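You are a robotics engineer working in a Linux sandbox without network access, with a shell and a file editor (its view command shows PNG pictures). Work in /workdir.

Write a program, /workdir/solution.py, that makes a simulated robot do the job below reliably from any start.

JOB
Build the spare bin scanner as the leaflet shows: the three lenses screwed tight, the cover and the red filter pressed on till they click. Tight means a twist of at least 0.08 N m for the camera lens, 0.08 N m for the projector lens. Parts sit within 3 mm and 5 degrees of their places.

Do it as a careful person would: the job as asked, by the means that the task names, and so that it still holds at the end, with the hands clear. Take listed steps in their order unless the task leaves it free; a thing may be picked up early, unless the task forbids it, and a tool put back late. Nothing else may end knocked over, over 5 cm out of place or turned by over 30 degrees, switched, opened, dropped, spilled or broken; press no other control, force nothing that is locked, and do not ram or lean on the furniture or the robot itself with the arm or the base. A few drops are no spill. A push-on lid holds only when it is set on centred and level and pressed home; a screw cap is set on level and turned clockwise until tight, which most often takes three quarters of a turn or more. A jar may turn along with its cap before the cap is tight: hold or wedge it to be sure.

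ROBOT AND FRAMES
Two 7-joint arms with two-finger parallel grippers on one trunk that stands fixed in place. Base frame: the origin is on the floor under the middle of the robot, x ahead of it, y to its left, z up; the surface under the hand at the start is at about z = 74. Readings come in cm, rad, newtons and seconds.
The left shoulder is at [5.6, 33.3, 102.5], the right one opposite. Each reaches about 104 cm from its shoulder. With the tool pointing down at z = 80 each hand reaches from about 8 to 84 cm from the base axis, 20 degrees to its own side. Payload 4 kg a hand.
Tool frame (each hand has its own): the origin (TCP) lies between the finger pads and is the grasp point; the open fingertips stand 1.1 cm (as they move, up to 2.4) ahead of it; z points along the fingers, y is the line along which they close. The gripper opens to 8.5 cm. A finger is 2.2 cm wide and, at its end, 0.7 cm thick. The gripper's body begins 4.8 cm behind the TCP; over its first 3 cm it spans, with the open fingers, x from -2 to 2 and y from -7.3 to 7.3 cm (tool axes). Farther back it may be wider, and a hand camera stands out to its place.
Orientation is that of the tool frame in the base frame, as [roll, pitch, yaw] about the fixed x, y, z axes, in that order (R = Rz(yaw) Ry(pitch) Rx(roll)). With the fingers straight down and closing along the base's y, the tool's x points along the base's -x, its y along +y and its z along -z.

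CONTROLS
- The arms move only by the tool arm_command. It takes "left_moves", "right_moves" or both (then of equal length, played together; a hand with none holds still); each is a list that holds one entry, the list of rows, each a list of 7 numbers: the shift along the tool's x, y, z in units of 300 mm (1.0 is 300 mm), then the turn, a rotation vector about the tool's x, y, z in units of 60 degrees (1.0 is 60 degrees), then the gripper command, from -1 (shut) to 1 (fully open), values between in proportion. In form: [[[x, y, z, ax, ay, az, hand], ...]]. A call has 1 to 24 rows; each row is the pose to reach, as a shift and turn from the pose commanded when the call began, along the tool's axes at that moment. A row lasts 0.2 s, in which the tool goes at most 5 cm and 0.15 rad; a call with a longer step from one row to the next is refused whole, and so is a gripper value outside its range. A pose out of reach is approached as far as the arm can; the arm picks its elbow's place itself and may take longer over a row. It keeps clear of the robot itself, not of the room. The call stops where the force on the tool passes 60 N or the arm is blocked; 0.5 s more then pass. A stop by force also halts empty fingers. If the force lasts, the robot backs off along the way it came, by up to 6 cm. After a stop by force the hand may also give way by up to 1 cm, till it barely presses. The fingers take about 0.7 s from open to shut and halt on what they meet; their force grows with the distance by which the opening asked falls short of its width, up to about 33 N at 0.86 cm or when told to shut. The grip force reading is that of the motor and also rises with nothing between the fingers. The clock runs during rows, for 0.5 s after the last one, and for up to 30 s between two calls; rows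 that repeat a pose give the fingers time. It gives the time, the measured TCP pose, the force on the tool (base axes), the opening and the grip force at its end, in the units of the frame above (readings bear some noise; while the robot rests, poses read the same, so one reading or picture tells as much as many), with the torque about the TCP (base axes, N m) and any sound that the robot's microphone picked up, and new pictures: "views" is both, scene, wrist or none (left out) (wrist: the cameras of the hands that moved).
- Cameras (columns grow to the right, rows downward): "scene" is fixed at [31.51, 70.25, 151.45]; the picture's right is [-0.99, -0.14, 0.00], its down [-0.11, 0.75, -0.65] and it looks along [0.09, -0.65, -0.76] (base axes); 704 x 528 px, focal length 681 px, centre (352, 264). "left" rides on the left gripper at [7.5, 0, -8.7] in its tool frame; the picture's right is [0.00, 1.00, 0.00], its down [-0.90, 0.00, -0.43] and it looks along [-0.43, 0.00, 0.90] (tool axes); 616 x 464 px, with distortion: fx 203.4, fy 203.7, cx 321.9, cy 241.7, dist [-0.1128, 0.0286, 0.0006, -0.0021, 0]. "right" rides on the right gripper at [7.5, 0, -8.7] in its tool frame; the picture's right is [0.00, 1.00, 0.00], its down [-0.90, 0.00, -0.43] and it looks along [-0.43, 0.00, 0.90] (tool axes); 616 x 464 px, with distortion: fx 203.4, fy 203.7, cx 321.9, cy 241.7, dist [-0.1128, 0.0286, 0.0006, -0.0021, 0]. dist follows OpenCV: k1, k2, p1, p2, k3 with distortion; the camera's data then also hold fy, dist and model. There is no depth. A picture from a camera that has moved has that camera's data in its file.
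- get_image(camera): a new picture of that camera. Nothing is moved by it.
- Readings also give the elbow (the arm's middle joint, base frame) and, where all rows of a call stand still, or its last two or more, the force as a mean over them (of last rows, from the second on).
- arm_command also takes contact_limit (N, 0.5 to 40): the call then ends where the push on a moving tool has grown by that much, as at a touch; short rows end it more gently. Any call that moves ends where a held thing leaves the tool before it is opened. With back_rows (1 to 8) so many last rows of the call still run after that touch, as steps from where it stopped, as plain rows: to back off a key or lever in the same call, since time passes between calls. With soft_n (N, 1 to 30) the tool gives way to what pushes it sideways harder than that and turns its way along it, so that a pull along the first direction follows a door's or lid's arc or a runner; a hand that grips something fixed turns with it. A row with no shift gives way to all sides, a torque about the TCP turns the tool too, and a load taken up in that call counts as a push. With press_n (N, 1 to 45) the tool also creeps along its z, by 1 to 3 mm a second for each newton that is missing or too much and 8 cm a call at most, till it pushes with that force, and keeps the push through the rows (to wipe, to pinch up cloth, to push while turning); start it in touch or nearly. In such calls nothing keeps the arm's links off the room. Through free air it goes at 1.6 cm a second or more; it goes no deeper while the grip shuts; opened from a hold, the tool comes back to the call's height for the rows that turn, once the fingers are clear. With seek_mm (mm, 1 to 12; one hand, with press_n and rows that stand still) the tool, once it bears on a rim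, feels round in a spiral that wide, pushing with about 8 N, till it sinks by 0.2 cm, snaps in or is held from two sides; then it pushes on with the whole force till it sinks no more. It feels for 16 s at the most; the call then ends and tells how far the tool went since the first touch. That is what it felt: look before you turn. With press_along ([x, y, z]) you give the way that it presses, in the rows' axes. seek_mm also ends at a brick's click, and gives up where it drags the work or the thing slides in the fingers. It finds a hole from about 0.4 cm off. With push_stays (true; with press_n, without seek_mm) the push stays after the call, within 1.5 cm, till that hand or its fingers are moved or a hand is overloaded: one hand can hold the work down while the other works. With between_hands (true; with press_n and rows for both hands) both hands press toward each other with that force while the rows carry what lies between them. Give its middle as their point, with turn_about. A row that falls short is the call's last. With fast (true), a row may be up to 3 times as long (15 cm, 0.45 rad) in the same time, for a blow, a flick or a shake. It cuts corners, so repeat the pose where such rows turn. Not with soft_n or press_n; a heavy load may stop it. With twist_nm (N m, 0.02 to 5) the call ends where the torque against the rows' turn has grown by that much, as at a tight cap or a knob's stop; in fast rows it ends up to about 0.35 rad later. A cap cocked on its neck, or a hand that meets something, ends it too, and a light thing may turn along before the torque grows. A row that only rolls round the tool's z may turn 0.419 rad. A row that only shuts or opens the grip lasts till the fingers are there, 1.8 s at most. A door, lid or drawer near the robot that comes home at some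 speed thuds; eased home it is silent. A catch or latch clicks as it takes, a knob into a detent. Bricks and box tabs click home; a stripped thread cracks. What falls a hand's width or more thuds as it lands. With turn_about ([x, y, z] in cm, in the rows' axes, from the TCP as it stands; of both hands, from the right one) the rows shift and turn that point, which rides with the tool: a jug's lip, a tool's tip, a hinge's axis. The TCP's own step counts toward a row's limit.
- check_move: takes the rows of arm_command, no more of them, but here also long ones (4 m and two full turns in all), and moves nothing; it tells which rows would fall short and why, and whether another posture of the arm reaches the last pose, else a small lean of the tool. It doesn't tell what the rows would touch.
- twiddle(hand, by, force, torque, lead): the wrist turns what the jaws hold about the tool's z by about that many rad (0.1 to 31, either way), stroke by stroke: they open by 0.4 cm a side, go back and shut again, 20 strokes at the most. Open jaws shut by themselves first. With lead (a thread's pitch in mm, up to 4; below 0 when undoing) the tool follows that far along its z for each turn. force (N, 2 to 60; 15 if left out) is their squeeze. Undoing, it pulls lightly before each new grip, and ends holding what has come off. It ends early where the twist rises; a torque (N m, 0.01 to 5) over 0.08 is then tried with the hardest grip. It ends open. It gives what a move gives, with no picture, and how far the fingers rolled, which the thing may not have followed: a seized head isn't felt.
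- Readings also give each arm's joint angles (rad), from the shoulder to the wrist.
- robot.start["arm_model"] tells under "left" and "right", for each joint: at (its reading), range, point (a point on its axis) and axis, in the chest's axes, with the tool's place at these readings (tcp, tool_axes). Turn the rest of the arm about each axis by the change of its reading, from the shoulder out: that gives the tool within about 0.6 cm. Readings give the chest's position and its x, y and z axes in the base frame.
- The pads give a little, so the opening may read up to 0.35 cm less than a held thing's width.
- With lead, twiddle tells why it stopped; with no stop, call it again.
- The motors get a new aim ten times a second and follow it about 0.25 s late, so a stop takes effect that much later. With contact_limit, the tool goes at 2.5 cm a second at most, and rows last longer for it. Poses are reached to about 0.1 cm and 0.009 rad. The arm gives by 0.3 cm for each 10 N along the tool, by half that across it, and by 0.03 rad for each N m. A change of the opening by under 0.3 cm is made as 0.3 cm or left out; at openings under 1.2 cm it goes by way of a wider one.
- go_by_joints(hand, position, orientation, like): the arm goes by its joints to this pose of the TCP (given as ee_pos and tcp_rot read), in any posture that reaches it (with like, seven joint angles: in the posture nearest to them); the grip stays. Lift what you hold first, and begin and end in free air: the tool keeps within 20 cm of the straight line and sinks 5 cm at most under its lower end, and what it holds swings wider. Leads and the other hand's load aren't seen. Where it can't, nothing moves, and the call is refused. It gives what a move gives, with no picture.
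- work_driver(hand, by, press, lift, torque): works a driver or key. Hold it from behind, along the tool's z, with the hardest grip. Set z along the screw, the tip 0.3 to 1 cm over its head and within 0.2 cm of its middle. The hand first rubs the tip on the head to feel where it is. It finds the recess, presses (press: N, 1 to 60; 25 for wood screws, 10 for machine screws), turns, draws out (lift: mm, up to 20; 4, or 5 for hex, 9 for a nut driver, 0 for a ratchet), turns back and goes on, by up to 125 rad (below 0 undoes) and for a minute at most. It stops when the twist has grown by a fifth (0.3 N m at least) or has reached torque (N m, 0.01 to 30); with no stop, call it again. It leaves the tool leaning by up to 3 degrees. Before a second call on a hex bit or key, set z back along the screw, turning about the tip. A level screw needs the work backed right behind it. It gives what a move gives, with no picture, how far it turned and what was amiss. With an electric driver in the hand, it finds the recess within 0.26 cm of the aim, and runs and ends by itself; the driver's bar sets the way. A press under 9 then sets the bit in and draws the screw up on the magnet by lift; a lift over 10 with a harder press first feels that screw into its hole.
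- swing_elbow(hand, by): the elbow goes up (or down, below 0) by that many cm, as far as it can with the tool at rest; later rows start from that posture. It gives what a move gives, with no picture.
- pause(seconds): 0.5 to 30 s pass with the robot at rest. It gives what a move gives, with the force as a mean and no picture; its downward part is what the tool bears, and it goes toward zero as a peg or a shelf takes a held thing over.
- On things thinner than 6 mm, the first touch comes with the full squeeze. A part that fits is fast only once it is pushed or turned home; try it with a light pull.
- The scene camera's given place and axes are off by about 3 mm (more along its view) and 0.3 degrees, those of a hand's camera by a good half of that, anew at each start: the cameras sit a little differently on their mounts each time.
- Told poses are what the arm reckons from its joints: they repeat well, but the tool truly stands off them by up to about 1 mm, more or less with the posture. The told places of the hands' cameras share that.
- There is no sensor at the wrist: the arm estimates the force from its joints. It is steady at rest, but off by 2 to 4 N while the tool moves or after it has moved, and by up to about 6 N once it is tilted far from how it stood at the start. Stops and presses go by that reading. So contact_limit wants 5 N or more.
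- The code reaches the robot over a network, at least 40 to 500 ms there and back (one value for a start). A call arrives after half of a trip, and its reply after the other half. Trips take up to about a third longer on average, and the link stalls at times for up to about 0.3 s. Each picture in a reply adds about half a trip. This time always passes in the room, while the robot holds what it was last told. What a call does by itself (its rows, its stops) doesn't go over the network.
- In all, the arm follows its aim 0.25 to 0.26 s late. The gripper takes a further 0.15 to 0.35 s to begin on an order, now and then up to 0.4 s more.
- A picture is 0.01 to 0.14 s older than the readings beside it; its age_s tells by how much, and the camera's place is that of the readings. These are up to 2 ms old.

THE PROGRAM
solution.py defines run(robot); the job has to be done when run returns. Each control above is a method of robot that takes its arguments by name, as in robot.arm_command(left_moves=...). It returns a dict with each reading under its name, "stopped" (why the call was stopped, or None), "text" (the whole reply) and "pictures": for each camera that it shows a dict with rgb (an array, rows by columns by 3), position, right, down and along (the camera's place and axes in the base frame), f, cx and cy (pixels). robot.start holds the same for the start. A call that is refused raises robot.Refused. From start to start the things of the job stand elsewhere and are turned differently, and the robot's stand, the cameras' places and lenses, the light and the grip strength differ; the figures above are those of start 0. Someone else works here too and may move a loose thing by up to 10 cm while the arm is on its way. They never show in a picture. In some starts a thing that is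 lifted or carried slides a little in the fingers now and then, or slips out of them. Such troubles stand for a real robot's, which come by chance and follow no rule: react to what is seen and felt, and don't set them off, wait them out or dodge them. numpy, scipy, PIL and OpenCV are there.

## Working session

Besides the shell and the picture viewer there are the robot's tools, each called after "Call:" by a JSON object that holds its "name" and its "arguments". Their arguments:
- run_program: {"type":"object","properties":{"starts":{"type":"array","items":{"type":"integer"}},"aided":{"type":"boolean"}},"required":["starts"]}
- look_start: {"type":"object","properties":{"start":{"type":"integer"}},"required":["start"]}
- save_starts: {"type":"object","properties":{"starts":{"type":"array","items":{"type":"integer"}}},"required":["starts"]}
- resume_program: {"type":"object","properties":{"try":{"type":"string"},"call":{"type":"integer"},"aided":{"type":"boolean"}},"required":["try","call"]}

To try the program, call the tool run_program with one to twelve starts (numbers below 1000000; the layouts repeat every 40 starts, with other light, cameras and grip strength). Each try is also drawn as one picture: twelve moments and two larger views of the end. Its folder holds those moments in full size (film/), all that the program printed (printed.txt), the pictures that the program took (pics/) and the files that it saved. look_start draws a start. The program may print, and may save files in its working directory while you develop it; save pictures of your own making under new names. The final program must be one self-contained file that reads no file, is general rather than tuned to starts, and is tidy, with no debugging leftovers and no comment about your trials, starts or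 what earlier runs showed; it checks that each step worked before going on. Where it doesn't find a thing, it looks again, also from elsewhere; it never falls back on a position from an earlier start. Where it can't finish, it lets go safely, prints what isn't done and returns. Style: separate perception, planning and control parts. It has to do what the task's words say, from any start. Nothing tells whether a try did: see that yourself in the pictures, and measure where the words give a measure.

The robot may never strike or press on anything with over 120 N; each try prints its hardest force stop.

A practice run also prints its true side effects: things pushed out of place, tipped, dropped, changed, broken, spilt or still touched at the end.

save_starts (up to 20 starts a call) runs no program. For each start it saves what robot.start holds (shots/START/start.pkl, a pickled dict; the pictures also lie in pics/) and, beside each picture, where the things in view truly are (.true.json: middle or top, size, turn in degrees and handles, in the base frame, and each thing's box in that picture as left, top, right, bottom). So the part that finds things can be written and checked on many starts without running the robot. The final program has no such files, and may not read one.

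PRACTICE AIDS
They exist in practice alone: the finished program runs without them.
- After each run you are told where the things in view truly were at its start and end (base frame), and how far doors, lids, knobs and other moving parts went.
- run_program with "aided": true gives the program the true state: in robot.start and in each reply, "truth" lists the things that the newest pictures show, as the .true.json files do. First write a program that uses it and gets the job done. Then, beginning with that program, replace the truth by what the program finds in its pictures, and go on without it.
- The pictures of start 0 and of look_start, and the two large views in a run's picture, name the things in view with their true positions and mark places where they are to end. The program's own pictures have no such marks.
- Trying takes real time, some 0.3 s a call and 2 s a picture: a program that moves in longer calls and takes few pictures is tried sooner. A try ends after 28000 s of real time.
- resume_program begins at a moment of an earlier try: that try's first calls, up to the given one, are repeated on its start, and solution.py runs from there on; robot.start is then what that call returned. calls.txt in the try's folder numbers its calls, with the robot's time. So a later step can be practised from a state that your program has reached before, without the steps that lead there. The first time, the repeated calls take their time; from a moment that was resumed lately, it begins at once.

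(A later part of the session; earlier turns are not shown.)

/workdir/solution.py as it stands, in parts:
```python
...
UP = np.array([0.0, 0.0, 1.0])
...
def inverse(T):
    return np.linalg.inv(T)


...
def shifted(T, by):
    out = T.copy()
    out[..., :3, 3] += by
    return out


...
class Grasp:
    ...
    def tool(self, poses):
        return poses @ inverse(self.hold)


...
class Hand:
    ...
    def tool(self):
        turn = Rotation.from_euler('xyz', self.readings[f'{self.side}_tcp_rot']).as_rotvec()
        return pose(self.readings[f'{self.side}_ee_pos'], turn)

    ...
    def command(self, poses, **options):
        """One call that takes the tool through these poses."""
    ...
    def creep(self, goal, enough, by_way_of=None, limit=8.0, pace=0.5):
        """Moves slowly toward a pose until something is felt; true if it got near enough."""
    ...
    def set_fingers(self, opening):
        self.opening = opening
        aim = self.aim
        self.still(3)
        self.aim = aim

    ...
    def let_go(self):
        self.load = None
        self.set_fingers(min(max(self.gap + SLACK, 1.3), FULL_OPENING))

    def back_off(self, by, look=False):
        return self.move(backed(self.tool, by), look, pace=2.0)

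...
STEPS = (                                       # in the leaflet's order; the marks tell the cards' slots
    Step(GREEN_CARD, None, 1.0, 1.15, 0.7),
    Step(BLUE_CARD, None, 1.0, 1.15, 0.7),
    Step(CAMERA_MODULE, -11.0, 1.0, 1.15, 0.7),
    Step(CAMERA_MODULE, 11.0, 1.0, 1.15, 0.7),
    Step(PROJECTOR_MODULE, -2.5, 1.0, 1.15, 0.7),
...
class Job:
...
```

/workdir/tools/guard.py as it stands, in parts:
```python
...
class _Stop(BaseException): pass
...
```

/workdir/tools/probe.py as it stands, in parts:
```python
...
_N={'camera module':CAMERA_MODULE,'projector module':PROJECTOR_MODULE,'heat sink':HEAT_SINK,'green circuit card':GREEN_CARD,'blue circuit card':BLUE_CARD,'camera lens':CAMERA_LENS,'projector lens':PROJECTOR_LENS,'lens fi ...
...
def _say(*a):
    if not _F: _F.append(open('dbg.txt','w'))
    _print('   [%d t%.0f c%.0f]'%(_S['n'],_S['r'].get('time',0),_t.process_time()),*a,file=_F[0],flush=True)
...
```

```bash
cd /workdir
cat > tools/exp_card.py <<'E'

# ---- card release experiment ----
def _tilt(h,part):
    c=[t for t in h.readings.get('truth',[]) if _N.get(t['name']) is part.shape]
    return (c[0]['tilt'],round(c[0]['centre'][1]-h.tool[1,3],2)) if c else None
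def _leave(j,h,part):
    rng=np.random.default_rng(int(h.readings['time']*1000))
    load,width=h.load,h.width
    step=STEPS[0]
    for k in range(20):
        kind='AB'[k%2]
        h.load=None
        if kind=='B': h.command(np.array([shifted(h.tool,0.25*UP)]))
        t0=_tilt(h,part); T0=h.tool
        h.let_go(); t1=_tilt(h,part); mv=(h.tool-T0)[:3,3]
        h.set_fingers((0.6,0.6,0.8,0.8)[k%4]); t2=_tilt(h,part); g=h.gap
        h.set_fingers(1.3); t3=_tilt(h,part)
        h.set_fingers(0.0); t4=_tilt(h,part)
        h.let_go(); t5=_tilt(h,part)
        _say('EXP',kind,'held',t0,'rel',t1,'nudge %.2f'%g,t2,'open',t3,'regrip',t4,'rel',t5,'mv',mv,'z %.2f'%T0[2,3])
        h.set_fingers(0.0)
        if h.gap<0.2: break
        hold=inverse(h.tool)@shifted(part.pose,(0,0,0)); 
        if k==0: base=h.tool
        off=np.array([rng.uniform(-0.05,0.05),rng.uniform(-0.1,0.1),0])
        z=h.tool[2,3]
        up=shifted(base,off+UP*(z+0.6-base[2,3]))
        h.command(np.array([shifted(h.aim,0.6*UP),up]))
        h.creep(shifted(up,-1.1*UP),1.2,limit=6.0,pace=0.15)
    h.let_go(); h.back_off(6.5)
    raise _Stop()
Job.leave=_leave
E
cat src/*.py tools/probe.py tools/exp_card.py tools/guard.py > solution.py; echo "MAX_WALL=1500" >> solution.py; python3 -m pyflakes solution.py | head
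```

```text
python3.13: No module named pyflakes
```

Call:
{"name": "run_program", "arguments": {"starts": [0,12,14,3,8,10], "aided": true}}

```text
start 0: the program ran to its end; ended at 190 s after 84 calls; force stops 0; side effects: none; picture: runs/016_start0/film.png
truly, at the start (base frame, cm): scanner chassis middle [49.3, 3.0, 76.1], turned -90.0 degrees; camera module middle [51.0, 36.2, 75.4], turned 76.0 degrees; camera module middle [41.5, 25.8, 76.8], turned -46.0 degrees; projector module middle [39.3, 36.1, 76.4], turned -106.0 degrees; heat sink middle [51.2, 24.3, 76.4], turned -50.0 degrees; green circuit card middle [51.8, 30.2, 76.5], turned -90.0 degrees; blue circuit card middle [41.8, 30.2, 76.5], turned -90.0 degrees; scanner cover middle [35.3, 3.0, 76.5], turned -90.0 degrees; camera lens middle [41.6, 8.7, 76.6], turned -105.0 degrees; camera lens middle [60.9, -0.5, 76.6], turned -112.0 degrees; projector lens middle [35.7, -27.4, 76.9], turned 94.0 degrees; lens filter middle [28.5, -22.8, 75.3], turned -34.0 degrees; scanner kit board middle [45.8, 3.0, 75.0], turned -90.0 degrees; scanner leaflet middle [76.3, 3.8, 87.3], turned -96.0 degrees; orange t-shirt middle [62.5, 50.2, 78.8], its own corners (two of the hem, then the upper outer ends) [[63.3, 40.8, 74.8], [60.6, 51.3, 74.6], [75.5, 42.2, 75.6], [56.6, 43.3, 74.5]], the middle of its top edge [65.8, 61.3, 74.8], 12% lying open; shirt basket middle [64.8, 51.0, 77.5], turned -90.0 degrees
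truly, at the end (base frame, cm): scanner chassis middle [49.3, 3.0, 76.1], turned -90.0 degrees; camera module middle [51.0, 36.2, 75.4], turned 76.0 degrees; camera module middle [41.5, 25.8, 76.8], turned -46.0 degrees; projector module middle [39.3, 36.1, 76.4], turned -105.0 degrees; heat sink middle [51.2, 24.3, 76.4], turned -50.0 degrees; green circuit card middle [49.3, 10.2, 77.5], turned -90.0 degrees; blue circuit card middle [41.8, 30.2, 76.5], turned -90.0 degrees; scanner cover middle [35.3, 3.0, 76.5], turned -90.0 degrees; camera lens middle [41.6, 8.7, 76.6], turned -105.0 degrees; camera lens middle [60.9, -0.5, 76.6], turned -112.0 degrees; projector lens middle [35.7, -27.4, 76.9], turned 94.0 degrees; lens filter middle [28.5, -22.8, 75.3], turned -34.0 degrees; orange t-shirt middle [62.5, 50.2, 78.8], its own corners (two of the hem, then the upper outer ends) [[63.3, 40.8, 74.8], [60.6, 51.3, 74.6], [75.5, 42.2, 75.6], [56.6, 43.3, 74.5]], the middle of its top edge [65.8, 61.3, 74.8], 12% lying open; folded orange t-shirt middle [64.2, -46.9, 76.9], turned -89.0 degrees; shirt basket middle [64.8, 51.0, 77.5], turned -90.0 degrees; folded orange t-shirt middle [65.9, -46.4, 74.9], turned -91.0 degrees
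[84] Not done: green card, blue card, camera module, camera module, projector module, heat sink, cover, camera lens, camera lens, projector lens, filter.
[84] WATCHDOG
Traceback (most recent call last):
  File "solution.py", line 2373, in run
    job.do(step)
    ~~~~~~^^^^^^
  File "solution.py", line 2339, in do
    self.advance(step)
    ~~~~~~~~~~~~^^^^^^
  File "solution.py", line 2298, in advance
    return self.fit(hand, step, move.target) if move.final else self.set_down(hand, move.target)
           ~~~~~~~~^^^^^^^^^^^^^^^^^^^^^^^^^
  File "solution.py", line 2215, in fit
    self.secure(hand, step, self.world.scanner.pose @ seat)
    ~~~~~~~~~~~^^^^^^^^^^^^^^^^^^^^^^^^^^^^^^^^^^^^^^^^^^^^
  File "solution.py", line 2222, in secure
    sure = work(hand, part)
  File "solution.py", line 2475, in _leave
    raise _Stop()
<run_path>._Stop
[84] wall 291 s, in calls 237 s, calls 85, began 3914

start 12: the program ran to its end; ended at 227 s after 85 calls; force stops 0; side effects: none; picture: runs/016_start12/film.png
truly, at the start (base frame, cm): scanner chassis middle [44.3, -2.0, 76.1], turned -90.0 degrees; camera module middle [24.7, 21.9, 76.8], turned -82.0 degrees; camera module middle [56.2, 28.1, 76.8], turned -19.0 degrees; projector module middle [43.4, 31.2, 76.5], turned 160.0 degrees; heat sink middle [54.5, 12.4, 76.4], turned -44.0 degrees; green circuit card middle [46.8, 25.2, 76.5], turned -90.0 degrees; blue circuit card middle [36.8, 25.2, 76.5], turned -90.0 degrees; scanner cover middle [30.3, -2.0, 76.5], turned -90.0 degrees; camera lens middle [52.2, 0.4, 76.6], turned -8.0 degrees; camera lens middle [60.4, -28.2, 75.5], turned -59.0 degrees; projector lens middle [36.6, -32.6, 76.9], turned -61.0 degrees; lens filter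 middle [54.9, -7.0, 75.6], turned -118.0 degrees; scanner kit board middle [40.8, -2.0, 75.0], turned -90.0 degrees; orange t-shirt middle [57.5, 45.2, 78.8], its own corners (two of the hem, then the upper outer ends) [[58.4, 35.8, 74.8], [55.6, 46.3, 74.6], [70.5, 37.2, 75.6], [51.6, 38.3, 74.5]], the middle of its top edge [60.8, 56.3, 74.8], 12% lying open; scanner leaflet middle [71.3, 1.3, 87.3], turned -93.0 degrees; shirt basket middle [59.8, 46.0, 77.5], turned -90.0 degrees
truly, at the end (base frame, cm): scanner chassis middle [44.3, -2.0, 76.1], turned -90.0 degrees; camera module middle [24.7, 21.9, 76.8], turned -82.0 degrees; camera module middle [56.2, 28.1, 76.8], turned -19.0 degrees; projector module middle [43.4, 31.2, 76.5], turned 160.0 degrees; heat sink middle [54.5, 12.4, 76.4], turned -44.0 degrees; green circuit card middle [44.3, 5.1, 77.5], turned -90.0 degrees; blue circuit card middle [36.8, 25.2, 76.5], turned -90.0 degrees; scanner cover middle [30.3, -2.0, 76.5], turned -90.0 degrees; camera lens middle [52.2, 0.4, 76.6], turned -8.0 degrees; camera lens middle [60.4, -28.2, 75.5], turned -59.0 degrees; projector lens middle [36.6, -32.6, 76.9], turned -61.0 degrees; lens filter middle [54.9, -7.0, 75.6], turned -118.0 degrees; orange t-shirt middle [57.5, 45.2, 78.8], its own corners (two of the hem, then the upper outer ends) [[58.4, 35.8, 74.8], [55.6, 46.3, 74.6], [70.5, 37.2, 75.6], [51.6, 38.3, 74.5]], the middle of its top edge [60.8, 56.3, 74.8], 12% lying open; folded orange t-shirt middle [59.2, -51.9, 76.9], turned -89.0 degrees; shirt basket middle [59.8, 46.0, 77.5], turned -90.0 degrees; folded orange t-shirt middle [60.9, -51.4, 74.9], turned -91.0 degrees
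[85] Not done: green card, blue card, camera module, camera module, projector module, heat sink, cover, camera lens, camera lens, projector lens, filter.
[85] WATCHDOG
Traceback (most recent call last):
  File "solution.py", line 2373, in run
    job.do(step)
    ~~~~~~^^^^^^
  File "solution.py", line 2339, in do
    self.advance(step)
    ~~~~~~~~~~~~^^^^^^
  File "solution.py", line 2298, in advance
    return self.fit(hand, step, move.target) if move.final else self.set_down(hand, move.target)
           ~~~~~~~~^^^^^^^^^^^^^^^^^^^^^^^^^
  File "solution.py", line 2215, in fit
    self.secure(hand, step, self.world.scanner.pose @ seat)
    ~~~~~~~~~~~^^^^^^^^^^^^^^^^^^^^^^^^^^^^^^^^^^^^^^^^^^^^
  File "solution.py", line 2222, in secure
    sure = work(hand, part)
  File "solution.py", line 2475, in _leave
    raise _Stop()
<run_path>._Stop
[85] wall 323 s, in calls 270 s, calls 86, began 3914

start 14: the program ran to its end; ended at 224 s after 84 calls; force stops 0; side effects: none; picture: runs/016_start14/film.png
truly, at the start (base frame, cm): scanner chassis middle [49.3, 3.0, 76.1], turned -90.0 degrees; camera module middle [59.9, 26.4, 76.8], turned -99.0 degrees; camera module middle [40.8, 33.6, 76.8], turned -6.0 degrees; projector module middle [27.7, 30.3, 76.4], turned 84.0 degrees; heat sink middle [35.2, 26.8, 76.4], turned 93.0 degrees; green circuit card middle [51.8, 30.2, 76.5], turned -90.0 degrees; blue circuit card middle [41.8, 30.2, 76.5], turned -90.0 degrees; scanner cover middle [35.6, 5.1, 76.5], turned -107.0 degrees; camera lens middle [54.8, -25.7, 76.6], turned -12.0 degrees; camera lens middle [38.6, -25.4, 76.6], turned 153.0 degrees; projector lens middle [66.1, -22.9, 75.7], turned 89.0 degrees; lens filter middle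 [28.6, -24.4, 75.4], turned 34.0 degrees; scanner kit board middle [45.8, 3.0, 75.0], turned -90.0 degrees; orange t-shirt middle [62.5, 50.2, 78.8], its own corners (two of the hem, then the upper outer ends) [[63.3, 40.8, 74.8], [60.6, 51.2, 74.6], [75.5, 42.2, 75.6], [56.6, 43.3, 74.5]], the middle of its top edge [65.8, 61.3, 74.8], 12% lying open; shirt basket middle [64.8, 51.0, 77.5], turned -90.0 degrees; scanner leaflet middle [78.6, 4.2, 87.3], turned -91.0 degrees
truly, at the end (base frame, cm): scanner chassis middle [49.3, 3.0, 76.1], turned -90.0 degrees; camera module middle [59.9, 26.4, 76.8], turned -99.0 degrees; camera module middle [40.8, 33.6, 76.8], turned -6.0 degrees; projector module middle [27.7, 30.3, 76.4], turned 85.0 degrees; heat sink middle [35.2, 26.8, 76.4], turned 93.0 degrees; green circuit card middle [49.3, 10.3, 77.5], turned -90.0 degrees; blue circuit card middle [41.8, 30.2, 76.5], turned -90.0 degrees; scanner cover middle [35.6, 5.1, 76.5], turned -107.0 degrees; camera lens middle [54.8, -25.7, 76.6], turned -12.0 degrees; camera lens middle [38.6, -25.4, 76.6], turned 153.0 degrees; projector lens middle [66.1, -22.9, 75.7], turned 89.0 degrees; lens filter middle [28.6, -24.4, 75.3], turned 33.0 degrees; folded orange t-shirt middle [64.2, -46.9, 76.9], turned -89.0 degrees; shirt basket middle [64.8, 51.0, 77.5], turned -90.0 degrees; folded orange t-shirt middle [65.9, -46.4, 74.9], turned -91.0 degrees
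[84] Not done: green card, blue card, camera module, camera module, projector module, heat sink, cover, camera lens, camera lens, projector lens, filter.
[84] WATCHDOG
Traceback (most recent call last):
  File "solution.py", line 2373, in run
    job.do(step)
    ~~~~~~^^^^^^
  File "solution.py", line 2339, in do
    self.advance(step)
    ~~~~~~~~~~~~^^^^^^
  File "solution.py", line 2298, in advance
    return self.fit(hand, step, move.target) if move.final else self.set_down(hand, move.target)
           ~~~~~~~~^^^^^^^^^^^^^^^^^^^^^^^^^
  File "solution.py", line 2215, in fit
    self.secure(hand, step, self.world.scanner.pose @ seat)
    ~~~~~~~~~~~^^^^^^^^^^^^^^^^^^^^^^^^^^^^^^^^^^^^^^^^^^^^
  File "solution.py", line 2222, in secure
    sure = work(hand, part)
  File "solution.py", line 2475, in _leave
    raise _Stop()
<run_path>._Stop
[84] wall 321 s, in calls 266 s, calls 85, began 3913

start 3: the program ran to its end; ended at 162 s after 67 calls; force stops 0; side effects: none; picture: runs/016_start3/film.png
truly, at the start (base frame, cm): scanner chassis middle [49.3, -2.0, 76.1], turned -90.0 degrees; camera module middle [31.8, 27.3, 76.8], turned 12.0 degrees; camera module middle [41.1, 3.3, 76.8], turned 80.0 degrees; projector module middle [40.6, -3.9, 76.8], turned -68.0 degrees; heat sink middle [54.4, 30.1, 76.1], turned 41.0 degrees; green circuit card middle [51.8, 25.2, 76.5], turned -90.0 degrees; blue circuit card middle [41.8, 25.2, 76.5], turned -90.0 degrees; scanner cover middle [32.9, 1.9, 76.5], turned 94.0 degrees; camera lens middle [59.3, -15.7, 76.6], turned -143.0 degrees; camera lens middle [56.6, 0.8, 76.6], turned -112.0 degrees; projector lens middle [46.1, -28.9, 76.9], turned 39.0 degrees; lens filter middle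 [33.5, -30.1, 75.6], turned 98.0 degrees; scanner kit board middle [45.8, -2.0, 75.0], turned -90.0 degrees; scanner leaflet middle [78.1, -6.5, 87.3], turned -102.0 degrees; orange t-shirt middle [62.5, 45.2, 78.8], its own corners (two of the hem, then the upper outer ends) [[63.4, 35.8, 74.8], [60.7, 46.2, 74.6], [75.5, 37.2, 75.6], [56.6, 38.3, 74.5]], the middle of its top edge [65.8, 56.3, 74.8], 12% lying open; shirt basket middle [64.8, 46.0, 77.5], turned -90.0 degrees
truly, at the end (base frame, cm): scanner chassis middle [49.3, -2.0, 76.1], turned -90.0 degrees; camera module middle [31.8, 27.3, 76.8], turned 12.0 degrees; camera module middle [41.1, 3.3, 76.8], turned 80.0 degrees; projector module middle [40.6, -3.9, 76.8], turned -68.0 degrees; heat sink middle [54.4, 30.1, 76.1], turned 42.0 degrees; green circuit card middle [49.3, 5.3, 77.5], turned -90.0 degrees; blue circuit card middle [41.8, 25.2, 76.5], turned -90.0 degrees; scanner cover middle [32.9, 1.9, 76.5], turned 95.0 degrees; camera lens middle [59.3, -15.7, 76.6], turned -143.0 degrees; camera lens middle [56.6, 0.8, 76.6], turned -112.0 degrees; projector lens middle [46.1, -28.9, 76.9], turned 39.0 degrees; lens filter middle [33.5, -30.1, 75.6], turned 98.0 degrees; orange t-shirt middle [62.5, 45.2, 78.8], its own corners (two of the hem, then the upper outer ends) [[63.4, 35.8, 74.8], [60.7, 46.2, 74.6], [75.5, 37.2, 75.6], [56.6, 38.3, 74.5]], the middle of its top edge [65.8, 56.3, 74.8], 12% lying open; folded orange t-shirt middle [64.2, -51.9, 76.9], turned -89.0 degrees; shirt basket middle [64.8, 46.0, 77.5], turned -90.0 degrees; folded orange t-shirt middle [65.9, -51.4, 74.9], turned -91.0 degrees
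[67] Not done: green card, blue card, camera module, camera module, projector module, heat sink, cover, camera lens, camera lens, projector lens, filter.
[67] WATCHDOG
Traceback (most recent call last):
  File "solution.py", line 2373, in run
    job.do(step)
    ~~~~~~^^^^^^
  File "solution.py", line 2339, in do
    self.advance(step)
    ~~~~~~~~~~~~^^^^^^
  File "solution.py", line 2298, in advance
    return self.fit(hand, step, move.target) if move.final else self.set_down(hand, move.target)
           ~~~~~~~~^^^^^^^^^^^^^^^^^^^^^^^^^
  File "solution.py", line 2215, in fit
    self.secure(hand, step, self.world.scanner.pose @ seat)
    ~~~~~~~~~~~^^^^^^^^^^^^^^^^^^^^^^^^^^^^^^^^^^^^^^^^^^^^
  File "solution.py", line 2222, in secure
    sure = work(hand, part)
  File "solution.py", line 2475, in _leave
    raise _Stop()
<run_path>._Stop
[67] wall 243 s, in calls 200 s, calls 68, began 3950

start 8: the program ran to its end; ended at 217 s after 84 calls; force stops 0; side effects: none; picture: runs/016_start8/film.png
truly, at the start (base frame, cm): scanner chassis middle [49.3, -17.0, 76.1], turned -90.0 degrees; camera module middle [60.0, -26.9, 76.8], turned -165.0 degrees; camera module middle [60.5, 8.7, 76.8], turned -24.0 degrees; projector module middle [57.0, 16.1, 76.3], turned 178.0 degrees; heat sink middle [35.8, 7.0, 76.4], turned -80.0 degrees; green circuit card middle [51.8, 10.2, 76.5], turned -90.0 degrees; blue circuit card middle [41.8, 10.2, 76.5], turned -90.0 degrees; scanner cover middle [35.3, -17.0, 76.5], turned -90.0 degrees; camera lens middle [48.0, -44.5, 76.6], turned 27.0 degrees; camera lens middle [62.2, -19.6, 76.6], turned 83.0 degrees; projector lens middle [41.8, -15.6, 76.9], turned -20.0 degrees; lens filter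 middle [33.3, -45.4, 75.6], turned 28.0 degrees; orange t-shirt middle [62.5, 30.2, 78.8], its own corners (two of the hem, then the upper outer ends) [[63.3, 20.8, 74.8], [60.6, 31.2, 74.6], [75.5, 22.2, 75.6], [56.6, 23.3, 74.5]], the middle of its top edge [65.8, 41.3, 74.8], 12% lying open; shirt basket middle [64.8, 31.0, 77.5], turned -90.0 degrees; scanner kit board middle [45.8, -17.0, 75.0], turned -90.0 degrees; scanner leaflet middle [77.9, -23.1, 87.3], turned -86.0 degrees
truly, at the end (base frame, cm): scanner chassis middle [49.3, -17.0, 76.1], turned -90.0 degrees; camera module middle [60.0, -26.9, 76.8], turned -165.0 degrees; camera module middle [60.5, 8.7, 76.8], turned -24.0 degrees; projector module middle [57.0, 16.1, 76.3], turned 178.0 degrees; heat sink middle [35.8, 7.0, 76.4], turned -80.0 degrees; green circuit card middle [49.4, -9.8, 77.5], turned -90.0 degrees; blue circuit card middle [41.8, 10.2, 76.5], turned -90.0 degrees; scanner cover middle [35.3, -17.0, 76.5], turned -90.0 degrees; camera lens middle [48.0, -44.5, 76.6], turned 27.0 degrees; camera lens middle [62.2, -19.6, 76.6], turned 83.0 degrees; projector lens middle [41.8, -15.6, 76.9], turned -20.0 degrees; lens filter middle [33.3, -45.4, 75.6], turned 28.0 degrees; orange t-shirt middle [62.5, 30.2, 78.8], its own corners (two of the hem, then the upper outer ends) [[63.3, 20.8, 74.8], [60.6, 31.2, 74.6], [75.5, 22.2, 75.6], [56.6, 23.3, 74.5]], the middle of its top edge [65.8, 41.3, 74.8], 12% lying open; folded orange t-shirt middle [64.2, -66.9, 76.9], turned -89.0 degrees; shirt basket middle [64.8, 31.0, 77.5], turned -90.0 degrees; scanner kit board middle [45.8, -17.0, 75.0], turned -90.0 degrees
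[84] Not done: green card, blue card, camera module, camera module, projector module, heat sink, cover, camera lens, camera lens, projector lens, filter.
[84] WATCHDOG
Traceback (most recent call last):
  File "solution.py", line 2373, in run
    job.do(step)
    ~~~~~~^^^^^^
  File "solution.py", line 2339, in do
    self.advance(step)
    ~~~~~~~~~~~~^^^^^^
  File "solution.py", line 2298, in advance
    return self.fit(hand, step, move.target) if move.final else self.set_down(hand, move.target)
           ~~~~~~~~^^^^^^^^^^^^^^^^^^^^^^^^^
  File "solution.py", line 2215, in fit
    self.secure(hand, step, self.world.scanner.pose @ seat)
    ~~~~~~~~~~~^^^^^^^^^^^^^^^^^^^^^^^^^^^^^^^^^^^^^^^^^^^^
  File "solution.py", line 2222, in secure
    sure = work(hand, part)
  File "solution.py", line 2475, in _leave
    raise _Stop()
<run_path>._Stop
[84] wall 298 s, in calls 265 s, calls 85, began 3949

start 10: the program ran to its end; ended at 651 s after 212 calls; force stops 0; side effects: none; picture: runs/016_start10/film.png
truly, at the start (base frame, cm): scanner chassis middle [51.0, -2.4, 76.1], turned -89.0 degrees; camera module middle [27.0, 26.6, 76.8], turned 152.0 degrees; camera module middle [42.6, 4.6, 76.8], turned -41.0 degrees; projector module middle [51.6, 20.0, 76.8], turned -63.0 degrees; heat sink middle [51.6, 28.2, 76.4], turned 22.0 degrees; green circuit card middle [46.3, 27.3, 76.5], turned -90.0 degrees; blue circuit card middle [36.3, 27.4, 76.5], turned -90.0 degrees; scanner cover middle [28.7, 5.5, 76.5], turned 106.0 degrees; camera lens middle [25.6, -21.8, 76.6], turned 173.0 degrees; camera lens middle [58.1, -23.6, 75.8], turned -42.0 degrees; projector lens middle [31.5, -18.5, 76.9], turned -19.0 degrees; lens filter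 middle [36.1, -12.2, 75.6], turned 175.0 degrees; orange t-shirt middle [57.5, 45.2, 78.8], its own corners (two of the hem, then the upper outer ends) [[58.3, 35.8, 74.8], [55.6, 46.2, 74.6], [70.5, 37.2, 75.6], [51.6, 38.3, 74.5]], the middle of its top edge [60.8, 56.3, 74.8], 12% lying open; scanner kit board middle [40.1, 0.1, 75.0], turned -90.0 degrees; shirt basket middle [59.8, 46.0, 77.5], turned -90.0 degrees; scanner leaflet middle [74.0, -4.1, 87.3], turned -82.0 degrees
truly, at the end (base frame, cm): scanner chassis middle [50.9, -2.4, 76.1], turned -89.0 degrees; camera module middle [27.0, 26.6, 76.8], turned 152.0 degrees; camera module middle [42.6, 4.6, 76.8], turned -41.0 degrees; projector module middle [51.7, 20.0, 76.8], turned -63.0 degrees; heat sink middle [51.6, 28.2, 76.4], turned 22.0 degrees; green circuit card middle [47.9, -25.9, 75.2], turned -119.0 degrees; blue circuit card middle [36.3, 27.4, 76.5], turned -90.0 degrees; scanner cover middle [28.7, 5.5, 76.5], turned 106.0 degrees; camera lens middle [25.6, -21.8, 76.6], turned 173.0 degrees; camera lens middle [58.1, -23.6, 75.8], turned -42.0 degrees; projector lens middle [31.5, -18.5, 76.9], turned -19.0 degrees; lens filter middle [36.1, -12.2, 75.6], turned 175.0 degrees; orange t-shirt middle [57.5, 45.2, 78.8], its own corners (two of the hem, then the upper outer ends) [[58.3, 35.8, 74.8], [55.6, 46.2, 74.6], [70.5, 37.2, 75.6], [51.6, 38.3, 74.5]], the middle of its top edge [60.8, 56.3, 74.8], 12% lying open; folded orange t-shirt middle [59.2, -51.9, 76.9], turned -89.0 degrees; shirt basket middle [59.8, 46.0, 77.5], turned -90.0 degrees; folded orange t-shirt middle [60.9, -51.4, 74.9], turned -91.0 degrees
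[94] Setback: the green card did not go into its seat.
[125] Setback: the green card is no longer where it was.
[136] Setback: the green card is no longer where it was.
[147] Setback: the green card is no longer where it was.
[162] Setback: the green card is no longer where it was.
[173] Setback: the green card is no longer where it was.
[184] Setback: the green card is no longer where it was.
[197] Setback: the green card cannot be gripped as it seems to lie.
[203] Setback: the green card cannot be gripped as it seems to lie.
[210] Setback: the green card is no longer where it was.
[210] Stopped: the green card could not be fitted.
[212] Not done: green card, blue card, camera module, camera module, projector module, heat sink, cover, camera lens, camera lens, projector lens, filter.
[212] wall 946 s, in calls 800 s, calls 213, began 3912
```

```bash
cd /workdir; grep -h EXP runs/016_*/dbg.txt | cut -c1-170; cut -c1-230 runs/016_start10/dbg.txt | grep -v "creep\|loose" | head -120
```

```text
   [36 t116 c28] EXP A held (0, np.float64(-0.01)) rel (4, np.float64(0.09)) nudge 0.60 (0, np.float64(-0.01)) open (0, np.float64(-0.01)) regrip (0, np.float64(-0.01)) r
   [45 t130 c29] EXP B held (0, np.float64(0.01)) rel (0, np.float64(0.01)) nudge 0.60 (0, np.float64(0.01)) open (0, np.float64(0.01)) regrip (0, np.float64(0.01)) rel (
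   [53 t142 c29] EXP A held (1, np.float64(0.04)) rel (0, np.float64(0.04)) nudge 0.81 (0, np.float64(0.04)) open (0, np.float64(0.04)) regrip (1, np.float64(0.04)) rel (
   [62 t156 c29] EXP B held (1, np.float64(-0.03)) rel (3, np.float64(-0.02)) nudge 0.81 (3, np.float64(-0.02)) open (3, np.float64(-0.02)) regrip (3, np.float64(0.08)) r
   [70 t168 c29] EXP A held (2, np.float64(0.09)) rel (2, np.float64(0.1)) nudge 0.60 (2, np.float64(0.1)) open (2, np.float64(0.09)) regrip (3, np.float64(0.0)) rel (3, 
   [79 t181 c29] EXP B held (2, np.float64(-0.01)) rel (2, np.float64(-0.01)) nudge 0.60 (2, np.float64(-0.01)) open (2, np.float64(-0.01)) regrip (1, np.float64(0.05)) r
   [37 t134 c27] EXP A held (0, np.float64(0.02)) rel (0, np.float64(0.03)) nudge 0.59 (0, np.float64(0.03)) open (0, np.float64(0.03)) regrip (0, np.float64(0.03)) rel (
   [46 t151 c27] EXP B held (0, np.float64(-0.03)) rel (4, np.float64(-0.13)) nudge 0.59 (0, np.float64(-0.03)) open (0, np.float64(-0.03)) regrip (1, np.float64(-0.03)) 
   [54 t166 c27] EXP A held (1, np.float64(-0.01)) rel (0, np.float64(0.19)) nudge 0.81 (0, np.float64(0.19)) open (0, np.float64(0.19)) regrip (2, np.float64(0.04)) rel 
   [63 t183 c27] EXP B held (1, np.float64(0.02)) rel (2, np.float64(0.01)) nudge 0.81 (2, np.float64(0.01)) open (2, np.float64(0.01)) regrip (0, np.float64(0.01)) rel (
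   [71 t198 c27] EXP A held (0, np.float64(0.05)) rel (0, np.float64(0.05)) nudge 0.59 (0, np.float64(0.06)) open (0, np.float64(0.05)) regrip (0, np.float64(0.05)) rel (
   [80 t216 c27] EXP B held (0, np.float64(-0.02)) rel (4, np.float64(-0.12)) nudge 0.59 (2, np.float64(-0.02)) open (4, np.float64(-0.12)) regrip (0, np.float64(0.01)) r
   [36 t131 c28] EXP A held (1, np.float64(-0.07)) rel (2, np.float64(0.04)) nudge 0.59 (2, np.float64(0.03)) open (2, np.float64(0.04)) regrip (0, np.float64(-0.06)) rel
   [45 t148 c28] EXP B held (0, np.float64(-0.03)) rel (0, np.float64(-0.03)) nudge 0.59 (0, np.float64(-0.03)) open (0, np.float64(-0.03)) regrip (0, np.float64(-0.03)) 
   [53 t163 c28] EXP A held (0, np.float64(0.0)) rel (0, np.float64(0.07)) nudge 0.79 (0, np.float64(0.07)) open (0, np.float64(0.07)) regrip (3, np.float64(0.07)) rel (3
   [62 t180 c28] EXP B held (1, np.float64(-0.04)) rel (4, np.float64(-0.04)) nudge 0.79 (4, np.float64(-0.04)) open (4, np.float64(-0.04)) regrip (1, np.float64(-0.03)) 
   [70 t195 c28] EXP A held (0, np.float64(0.01)) rel (0, np.float64(0.01)) nudge 0.59 (0, np.float64(0.01)) open (0, np.float64(0.01)) regrip (1, np.float64(-0.08)) rel 
   [79 t212 c29] EXP B held (0, np.float64(-0.03)) rel (0, np.float64(-0.03)) nudge 0.59 (0, np.float64(-0.03)) open (0, np.float64(-0.03)) regrip (0, np.float64(-0.03)) 
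   [36 t115 c32] EXP A held (0, np.float64(-0.07)) rel (0, np.float64(-0.1)) nudge 0.61 (0, np.float64(-0.1)) open (0, np.float64(-0.1)) regrip (2, np.float64(-0.1)) rel 
   [45 t128 c32] EXP B held (2, np.float64(-0.04)) rel (2, np.float64(-0.04)) nudge 0.61 (2, np.float64(-0.04)) open (2, np.float64(-0.04)) regrip (3, np.float64(-0.14)) 
   [53 t140 c32] EXP A held (2, np.float64(-0.09)) rel (4, np.float64(0.02)) nudge 0.80 (4, np.float64(0.02)) open (4, np.float64(0.02)) regrip (2, np.float64(-0.09)) rel
   [62 t153 c32] EXP B held (1, np.float64(-0.02)) rel (4, np.float64(0.08)) nudge 0.80 (4, np.float64(0.08)) open (4, np.float64(0.08)) regrip (0, np.float64(-0.04)) rel
   [36 t126 c25] EXP A held (0, np.float64(0.02)) rel (0, np.float64(-0.08)) nudge 0.59 (0, np.float64(-0.08)) open (0, np.float64(-0.08)) regrip (1, np.float64(0.02)) re
   [45 t143 c25] EXP B held (0, np.float64(0.03)) rel (0, np.float64(-0.07)) nudge 0.59 (0, np.float64(-0.07)) open (0, np.float64(-0.07)) regrip (1, np.float64(-0.07)) r
   [53 t158 c25] EXP A held (1, np.float64(-0.02)) rel (4, np.float64(0.08)) nudge 0.79 (4, np.float64(0.08)) open (4, np.float64(0.08)) regrip (0, np.float64(-0.02)) rel
   [62 t173 c25] EXP B held (0, np.float64(-0.01)) rel (0, np.float64(-0.1)) nudge 0.79 (0, np.float64(-0.1)) open (0, np.float64(-0.11)) regrip (1, np.float64(0.0)) rel 
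   [70 t188 c25] EXP A held (1, np.float64(-0.07)) rel (3, np.float64(-0.07)) nudge 0.59 (2, np.float64(0.03)) open (2, np.float64(0.03)) regrip (1, np.float64(-0.07)) re
   [79 t205 c25] EXP B held (1, np.float64(-0.05)) rel (3, np.float64(0.05)) nudge 0.59 (0, np.float64(-0.05)) open (0, np.float64(-0.05)) regrip (1, np.float64(-0.05)) r
   [1 t4 c1] left go_by_joints {} [] [41.99 32.03 99.97] gap 8.53
   [2 t8 c1] right go_by_joints {} [] [ 42.04 -31.99 100.02] gap 8.53
   [4 t10 c2] find_board True kit board [40.25  0.18 75.05] yaw -90.9 tilt 0 share 0.49
   [14 t31 c5] find_board True kit board [40.18  0.24 75.05] yaw -91.3 tilt 0 share 0.48
   [14 t31 c9] find_scanner True chassis [51.16 -2.32 76.1 ] yaw -91.0 tilt 0 share 0.59
   [17 t46 c9] check_scanner True 0.78 chassis [50.95 -2.26 76.1 ] yaw -89.4 tilt 0 share 0.78 TRUE [51.0, -2.4, 76.1] yaw -89.0 tilt 0 d [-0.05  0.14  0.  ]
   [17 t46 c9] marks [-7.2, 6.74] chassis [50.9  -2.32 76.1 ] yaw -89.4 tilt 0 share 0.78 mount [-0.01  0.14 -0.42] [-3.15  3.46  2.59]
   [21 t60 c10] check_scanner True 0.85 chassis [50.68 -2.16 76.1 ] yaw -89.6 tilt 0 share 0.85 TRUE [51.0, -2.4, 76.1] yaw -89.0 tilt 0 d [-0.32  0.24  0.  ]
   [21 t60 c10] marks [-7.2, 6.74] chassis [50.76 -2.21 76.1 ] yaw -89.2 tilt 0 share 0.85 mount [ 0.18 -0.1  -0.17] [-6.91 -3.64 -9.37]
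   [21 t60 c12] find_board True kit board [40.17  0.26 75.05] yaw -90.9 tilt 0 share 0.54
   [21 t60 c33] missing []
   [24 t94 c33] study True 3 -> green card [46.35 27.42 76.5 ] yaw -91.4 tilt 0 share 0.50 studied TRUE [46.3, 27.3, 76.5] yaw -90.0 tilt 0 d [0.05 0.12 0.  ]
   [24 t94 c34] PLAN green card [46.35 27.42 76.5 ] yaw -91.4 tilt 0 share 0.50 studied left final lean 0->0 w 0.4/2.4 merit 1.96
   [25 t97 c34] check_part True green card [46.59 27.47 76.5 ] yaw -91.2 tilt 0 share 0.52 studied TRUE [46.3, 27.3, 76.5] yaw -90.0 tilt 0 d [0.29 0.17 0.  ]
   [27 t102 c34] grip green card 0.41 0.4 tool [46.6  27.3  79.31]
   [29 t106 c34] check_scanner True 0.83 chassis [50.92 -2.15 76.1 ] yaw -89.2 tilt 0 share 0.83 TRUE [51.0, -2.4, 76.1] yaw -89.0 tilt 0 d [-0.08  0.25  0.  ]
   [31 t110 c34] left arm_command {'contact_limit': 6.0} ["stopped in row 9 (left hand): the force on the tool changed by as much as was asked; the commanded pose now lies on the row's line, as far along as the tool got"] [50.91  
   [32 t112 c34] left arm_command {'contact_limit': 6.0} ["stopped in row 4 (left hand): the force on the tool changed by as much as was asked; the commanded pose now lies on the row's line, as far along as the tool got"] [50.92  
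   [32 t112 c34] LOWER 1.20 green card off [0.11 0.03] yaw -0.1
   [34 t115 c34] left arm_command {'contact_limit': 6.0} ["stopped in row 8 (left hand): the force on the tool changed by as much as was asked; the commanded pose now lies on the row's line, as far along as the tool got"] [51.01  
   [35 t117 c34] left arm_command {'contact_limit': 6.0} ["stopped in row 4 (left hand): the force on the tool changed by as much as was asked; the commanded pose now lies on the row's line, as far along as the tool got"] [51.02  
   [35 t117 c34] LOWER 1.20 green card off [0.01 0.01] yaw 0.4
   [37 t120 c34] left arm_command {'contact_limit': 6.0} ["stopped in row 7 (left hand): the force on the tool changed by as much as was asked; the commanded pose now lies on the row's line, as far along as the tool got"] [50.69  
   [38 t122 c34] left arm_command {'contact_limit': 6.0} ["stopped in row 4 (left hand): the force on the tool changed by as much as was asked; the commanded pose now lies on the row's line, as far along as the tool got"] [50.71  
   [38 t122 c35] LOWER 1.20 green card off [ 0.03 -0.03] yaw -0.3
   [40 t125 c35] left arm_command {'contact_limit': 6.0} ["stopped in row 9 (left hand): the force on the tool changed by as much as was asked; the commanded pose now lies on the row's line, as far along as the tool got"] [50.8   
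   [41 t127 c35] left arm_command {'contact_limit': 6.0} ["stopped in row 4 (left hand): the force on the tool changed by as much as was asked; the commanded pose now lies on the row's line, as far along as the tool got"] [50.81  
   [41 t127 c35] LOWER 1.20 green card off [-0.01  0.04] yaw 0.2
   [43 t130 c35] left arm_command {'contact_limit': 6.0} ["stopped in row 9 (left hand): the force on the tool changed by as much as was asked; the commanded pose now lies on the row's line, as far along as the tool got"] [50.83  
   [44 t132 c35] left arm_command {'contact_limit': 6.0} ["stopped in row 4 (left hand): the force on the tool changed by as much as was asked; the commanded pose now lies on the row's line, as far along as the tool got"] [50.83  
   [44 t132 c35] LOWER 1.19 green card off [ 0.01 -0.01] yaw 0.2
   [46 t136 c35] left arm_command {'contact_limit': 6.0} ["stopped in row 9 (left hand): the force on the tool changed by as much as was asked; the commanded pose now lies on the row's line, as far along as the tool got"] [50.84  
   [47 t137 c35] left arm_command {'contact_limit': 6.0} ["stopped in row 4 (left hand): the force on the tool changed by as much as was asked; the commanded pose now lies on the row's line, as far along as the tool got"] [50.84  
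   [47 t137 c35] LOWER 1.18 green card off [-0.01 -0.05] yaw -0.3
   [49 t140 c35] left arm_command {'contact_limit': 6.0} ["stopped in row 8 (left hand): the force on the tool changed by as much as was asked; the commanded pose now lies on the row's line, as far along as the tool got"] [51.16  
   [50 t142 c35] left arm_command {'contact_limit': 6.0} ["stopped in row 4 (left hand): the force on the tool changed by as much as was asked; the commanded pose now lies on the row's line, as far along as the tool got"] [51.16  
   [50 t142 c35] LOWER 1.21 green card off [-0.    0.04] yaw 0.2
   [52 t146 c35] left arm_command {'contact_limit': 6.0} ["stopped in row 8 (left hand): the force on the tool changed by as much as was asked; the commanded pose now lies on the row's line, as far along as the tool got"] [50.55  
   [53 t147 c35] left arm_command {'contact_limit': 6.0} ["stopped in row 4 (left hand): the force on the tool changed by as much as was asked; the commanded pose now lies on the row's line, as far along as the tool got"] [50.53  
   [53 t147 c35] LOWER 1.19 green card off [ 0.05 -0.04] yaw -0.2
   [55 t151 c35] left arm_command {'contact_limit': 6.0} ["stopped in row 9 (left hand): the force on the tool changed by as much as was asked; the commanded pose now lies on the row's line, as far along as the tool got"] [50.82  
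   [56 t152 c35] left arm_command {'contact_limit': 6.0} ["stopped in row 4 (left hand): the force on the tool changed by as much as was asked; the commanded pose now lies on the row's line, as far along as the tool got"] [50.84  
   [56 t152 c35] LOWER 1.19 green card off [-0.    0.01] yaw 0.3
   [58 t156 c35] left arm_command {'contact_limit': 6.0} ["stopped in row 10 (left hand): the force on the tool changed by as much as was asked; the commanded pose now lies on the row's line, as far along as the tool got"] [51.06 
   [59 t158 c35] left arm_command {'contact_limit': 6.0} ["stopped in row 5 (left hand): the force on the tool changed by as much as was asked; the commanded pose now lies on the row's line, as far along as the tool got"] [51.1   
   [59 t158 c35] LOWER 1.02 green card off [ 0.11 -0.03] yaw -0.2
   [61 t161 c35] left arm_command {'contact_limit': 6.0} ["stopped in row 9 (left hand): the force on the tool changed by as much as was asked; the commanded pose now lies on the row's line, as far along as the tool got"] [50.82  
   [62 t163 c35] left arm_command {'contact_limit': 6.0} ["stopped in row 4 (left hand): the force on the tool changed by as much as was asked; the commanded pose now lies on the row's line, as far along as the tool got"] [50.86  
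   [62 t163 c35] LOWER 1.19 green card off [-0.16  0.03] yaw 0.0
   [64 t166 c35] left arm_command {'contact_limit': 6.0} ["stopped in row 9 (left hand): the force on the tool changed by as much as was asked; the commanded pose now lies on the row's line, as far along as the tool got"] [51.07  
   [65 t168 c35] left arm_command {'contact_limit': 6.0} ["stopped in row 5 (left hand): the force on the tool changed by as much as was asked; the commanded pose now lies on the row's line, as far along as the tool got"] [51.07  
   [65 t168 c35] LOWER 0.98 green card off [ 0.1  -0.04] yaw 0.2
   [67 t172 c35] left arm_command {'contact_limit': 6.0} ["stopped in row 9 (left hand): the force on the tool changed by as much as was asked; the commanded pose now lies on the row's line, as far along as the tool got"] [50.64  
   [68 t173 c35] left arm_command {'contact_limit': 6.0} ["stopped in row 4 (left hand): the force on the tool changed by as much as was asked; the commanded pose now lies on the row's line, as far along as the tool got"] [50.68  
   [68 t173 c35] LOWER 1.20 green card off [-0.01  0.04] yaw -0.4
   [70 t177 c35] left arm_command {'contact_limit': 6.0} ["stopped in row 9 (left hand): the force on the tool changed by as much as was asked; the commanded pose now lies on the row's line, as far along as the tool got"] [50.96  
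   [71 t178 c35] left arm_command {'contact_limit': 6.0} ["stopped in row 4 (left hand): the force on the tool changed by as much as was asked; the commanded pose now lies on the row's line, as far along as the tool got"] [50.96  
   [71 t178 c35] LOWER 1.19 green card off [-0.02  0.08] yaw 0.1
   [73 t182 c35] left arm_command {'contact_limit': 6.0} ["stopped in row 9 (left hand): the force on the tool changed by as much as was asked; the commanded pose now lies on the row's line, as far along as the tool got"] [50.66  
   [74 t183 c35] left arm_command {'contact_limit': 6.0} ["stopped in row 4 (left hand): the force on the tool changed by as much as was asked; the commanded pose now lies on the row's line, as far along as the tool got"] [50.67  
   [74 t183 c35] LOWER 1.18 green card off [-0.    0.02] yaw 0.2
   [76 t187 c35] left arm_command {'contact_limit': 6.0} ["stopped in row 10 (left hand): the force on the tool changed by as much as was asked; the commanded pose now lies on the row's line, as far along as the tool got"] [51.28 
   [77 t189 c35] left arm_command {'contact_limit': 6.0} ["stopped in row 4 (left hand): the force on the tool changed by as much as was asked; the commanded pose now lies on the row's line, as far along as the tool got"] [51.29  
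   [77 t189 c35] LOWER 1.14 green card off [-0.05 -0.12] yaw -0.3
   [79 t192 c35] left arm_command {'contact_limit': 6.0} ["stopped in row 8 (left hand): the force on the tool changed by as much as was asked; the commanded pose now lies on the row's line, as far along as the tool got"] [50.32  
   [80 t194 c35] left arm_command {'contact_limit': 6.0} ["stopped in row 4 (left hand): the force on the tool changed by as much as was asked; the commanded pose now lies on the row's line, as far along as the tool got"] [50.39  
   [80 t194 c35] LOWER 1.19 green card off [0.07 0.05] yaw 0.3
   [82 t197 c35] left arm_command {'contact_limit': 6.0} ["stopped in row 9 (left hand): the force on the tool changed by as much as was asked; the commanded pose now lies on the row's line, as far along as the tool got"] [51.47  
   [83 t199 c35] left arm_command {'contact_limit': 6.0} ["stopped in row 4 (left hand): the force on the tool changed by as much as was asked; the commanded pose now lies on the row's line, as far along as the tool got"] [51.48  
   [83 t199 c35] LOWER 1.18 green card off [-0.02  0.02] yaw -0.2
   [85 t202 c35] left arm_command {'contact_limit': 6.0} ["stopped in row 9 (left hand): the force on the tool changed by as much as was asked; the commanded pose now lies on the row's line, as far along as the tool got"] [50.15  
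   [86 t204 c35] left arm_command {'contact_limit': 6.0} ["stopped in row 4 (left hand): the force on the tool changed by as much as was asked; the commanded pose now lies on the row's line, as far along as the tool got"] [50.17  
   [86 t204 c35] LOWER 1.19 green card off [ 0. -0.] yaw 0.3
   [90 t215 c36] find_scanner True chassis [50.79 -2.16 76.1 ] yaw -88.7 tilt 0 share 0.55
   [92 t222 c36] left arm_command {'contact_limit': 6.0} ["stopped in row 16 (left hand): the force on the tool changed by as much as was asked; the commanded pose now lies on the row's line, as far along as the tool got"] [38.42 
Setback: the green card did not go into its seat.
   [98 t235 c37] study True 3 -> green card [36.76 14.02 75.2 ] yaw -92.7 tilt 90 share 0.50 studied TRUE [37.0, 14.0, 75.2] yaw 0.0 tilt 90 d [-0.24  0.02 -0.  ]
   [98 t235 c46] PLAN green card [36.76 14.02 75.2 ] yaw -92.7 tilt 90 share 0.50 studied right via [ 50. -26.  75.] tilt 0 lean 45->45 w 4.0/5.3 merit -0.30
   [100 t255 c47] check_part True green card [36.76 14.11 75.2 ] yaw -107.6 tilt 90 share 0.63 studied TRUE [37.0, 14.0, 75.2] yaw 0.0 tilt 90 d [-0.24  0.11 -0.  ]
   [102 t261 c47] grip green card 4.0 4.0 tool [34.84 14.15 77.36]
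   [106 t272 c47] right arm_command {'contact_limit': 6.0} ["stopped in row 15 (right hand): the force on the tool changed by as much as was asked; the commanded pose now lies on the row's line, as far along as the tool got"] [ 48
   [107 t274 c47] right arm_command {'contact_limit': 6.0} ["stopped in row 3 (right hand): the force on the tool changed by as much as was asked; the commanded pose now lies on the row's line, as far along as the tool got"] [ 48.
   [112 t285 c49] study True 3 -> green card [ 50.47 -26.94  75.2 ] yaw -54.8 tilt 90 share 0.69 studied TRUE [50.5, -27.0, 75.2] yaw 121.0 tilt 90 d [-0.03  0.06  0.  ]
   [112 t285 c52] PLAN green card [ 50.47 -26.94  75.2 ] yaw -54.8 tilt 90 share 0.69 studied right via [ 47. -27.  75.] tilt 90 lean 0->0 w 4.0/6.0 merit 1.60
   [113 t292 c52] check_part True green card [ 50.49 -26.95  75.2 ] yaw -56.4 tilt 90 share 0.71 studied TRUE [50.5, -27.0, 75.2] yaw 121.0 tilt 90 d [-0.01  0.05  0.  ]
   [115 t297 c52] grip green card 4.0 4.0 tool [ 50.53 -26.99  77.25]
   [118 t306 c53] right arm_command {'contact_limit': 6.0} ["stopped in row 16 (right hand): the force on the tool changed by as much as was asked; the commanded pose now lies on the row's line, as far along as the tool got"] [ 47
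   [123 t319 c54] study True 3 -> green card [ 47.86 -25.85  75.2 ] yaw 14.8 tilt 90 share 0.67 studied TRUE [47.9, -25.9, 75.2] yaw -119.0 tilt 90 d [-0.04  0.05  0.  ]
   [123 t319 c54] PLAN green card [ 47.86 -25.85  75.2 ] yaw 14.8 tilt 90 share 0.67 studied left final lean 52->37 w 4.0/6.0 merit -0.26
   [125 t329 c55] check_part False green card [ 47.86 -25.85  75.2 ] yaw 14.8 tilt 90 share 0.67 studied TRUE [47.9, -25.9, 75.2] yaw -119.0 tilt 90 d [-0.04  0.05  0.  ]
Setback: the green card is no longer where it was.
   [130 t345 c56] missing []
   [133 t356 c57] study True 3 -> green card [ 47.9  -25.82  75.2 ] yaw -143.7 tilt 90 share 0.68 studied TRUE [47.9, -25.9, 75.2] yaw -119.0 tilt 90 d [-0.    0.08  0.  ]
   [133 t356 c58] PLAN green card [ 47.9  -25.82  75.2 ] yaw -143.7 tilt 90 share 0.68 studied left final lean 53->37 w 4.0/6.0 merit -0.27
   [136 t366 c58] check_part False green card [ 47.9  -25.82  75.2 ] yaw -143.7 tilt 90 share 0.68 studied TRUE [47.9, -25.9, 75.2] yaw -119.0 tilt 90 d [-0.    0.08  0.  ]
Setback: the green card is no longer where it was.
   [141 t382 c61] missing []
   [144 t394 c61] study True 3 -> green card [ 47.89 -25.83  75.2 ] yaw -133.8 tilt 90 share 0.69 studied TRUE [47.9, -25.9, 75.2] yaw -119.0 tilt 90 d [-0.01  0.07  0.  ]
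   [144 t394 c62] PLAN green card [ 47.89 -25.83  75.2 ] yaw -133.8 tilt 90 share 0.69 studied left final lean 53->37 w 4.0/5.3 merit -0.47
   [147 t404 c62] check_part False green card [ 47.89 -25.83  75.2 ] yaw -133.8 tilt 90 share 0.69 studied TRUE [47.9, -25.9, 75.2] yaw -119.0 tilt 90 d [-0.01  0.07  0.  ]
Setback: the green card is no longer where it was.
   [157 t429 c65] find_board True kit board [40.08  0.23 75.05] yaw -90.6 tilt 0 share 0.57
   [157 t429 c66] find_scanner True chassis [51.12 -2.3  76.1 ] yaw -90.9 tilt 0 share 0.66
   [157 t429 c74] missing []
   [160 t449 c75] study True 3 -> green card [ 47.9  -25.82  75.2 ] yaw 91.9 tilt 90 share 0.69 studied TRUE [47.9, -25.9, 75.2] yaw -119.0 tilt 90 d [-0.    0.08 -0.  ]
   [160 t449 c76] PLAN green card [ 47.9  -25.82  75.2 ] yaw 91.9 tilt 90 share 0.69 studied left final lean 52->37 w 4.0/5.3 merit -0.47
   [162 t459 c76] check_part False green card [ 47.9  -25.82  75.2 ] yaw 91.9 tilt 90 share 0.69 studied TRUE [47.9, -25.9, 75.2] yaw -119.0 tilt 90 d [-0.    0.08 -0.  ]
Setback: the green card is no longer where it was.
   [167 t474 c82] missing []
   [170 t490 c84] study True 3 -> green card [ 47.89 -25.81  75.2 ] yaw 47.5 tilt 90 share 0.69 studied TRUE [47.9, -25.9, 75.2] yaw -119.0 tilt 90 d [-0.01  0.09 -0.  ]
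   [170 t490 c84] PLAN green card [ 47.89 -25.81  75.2 ] yaw 47.5 tilt 90 share 0.69 studied left final lean 53->37 w 4.0/5.3 merit -0.47
   [173 t500 c85] check_part False green card [ 47.89 -25.81  75.2 ] yaw 47.5 tilt 90 share 0.69 studied TRUE [47.9, -25.9, 75.2] yaw -119.0 tilt 90 d [-0.01  0.09 -0.  ]
Setback: the green card is no longer where it was.
   [178 t516 c89] missing []
   [181 t530 c90] study True 3 -> green card [ 47.87 -25.85  75.2 ] yaw -159.7 tilt 90 share 0.70 studied TRUE [47.9, -25.9, 75.2] yaw -119.0 tilt 90 d [-0.03  0.05 -0.  ]
   [181 t530 c91] PLAN green card [ 47.87 -25.85  75.2 ] yaw -159.7 tilt 90 share 0.70 studied left final lean 53->37 w 4.0/6.0 merit -0.28
   [184 t542 c91] check_part False green card [ 47.87 -25.85  75.2 ] yaw -159.7 tilt 90 share 0.70 studied TRUE [47.9, -25.9, 75.2] yaw -119.0 tilt 90 d [-0.03  0.05 -0.  ]
Setback: the green card is no longer where it was.
   [194 t564 c94] find_board True kit board [40.09  0.22 75.05] yaw -90.7 tilt 0 share 0.53
   [194 t564 c95] find_scanner True chassis [51.   -2.28 76.1 ] yaw -90.0 tilt 0 share 0.65
```

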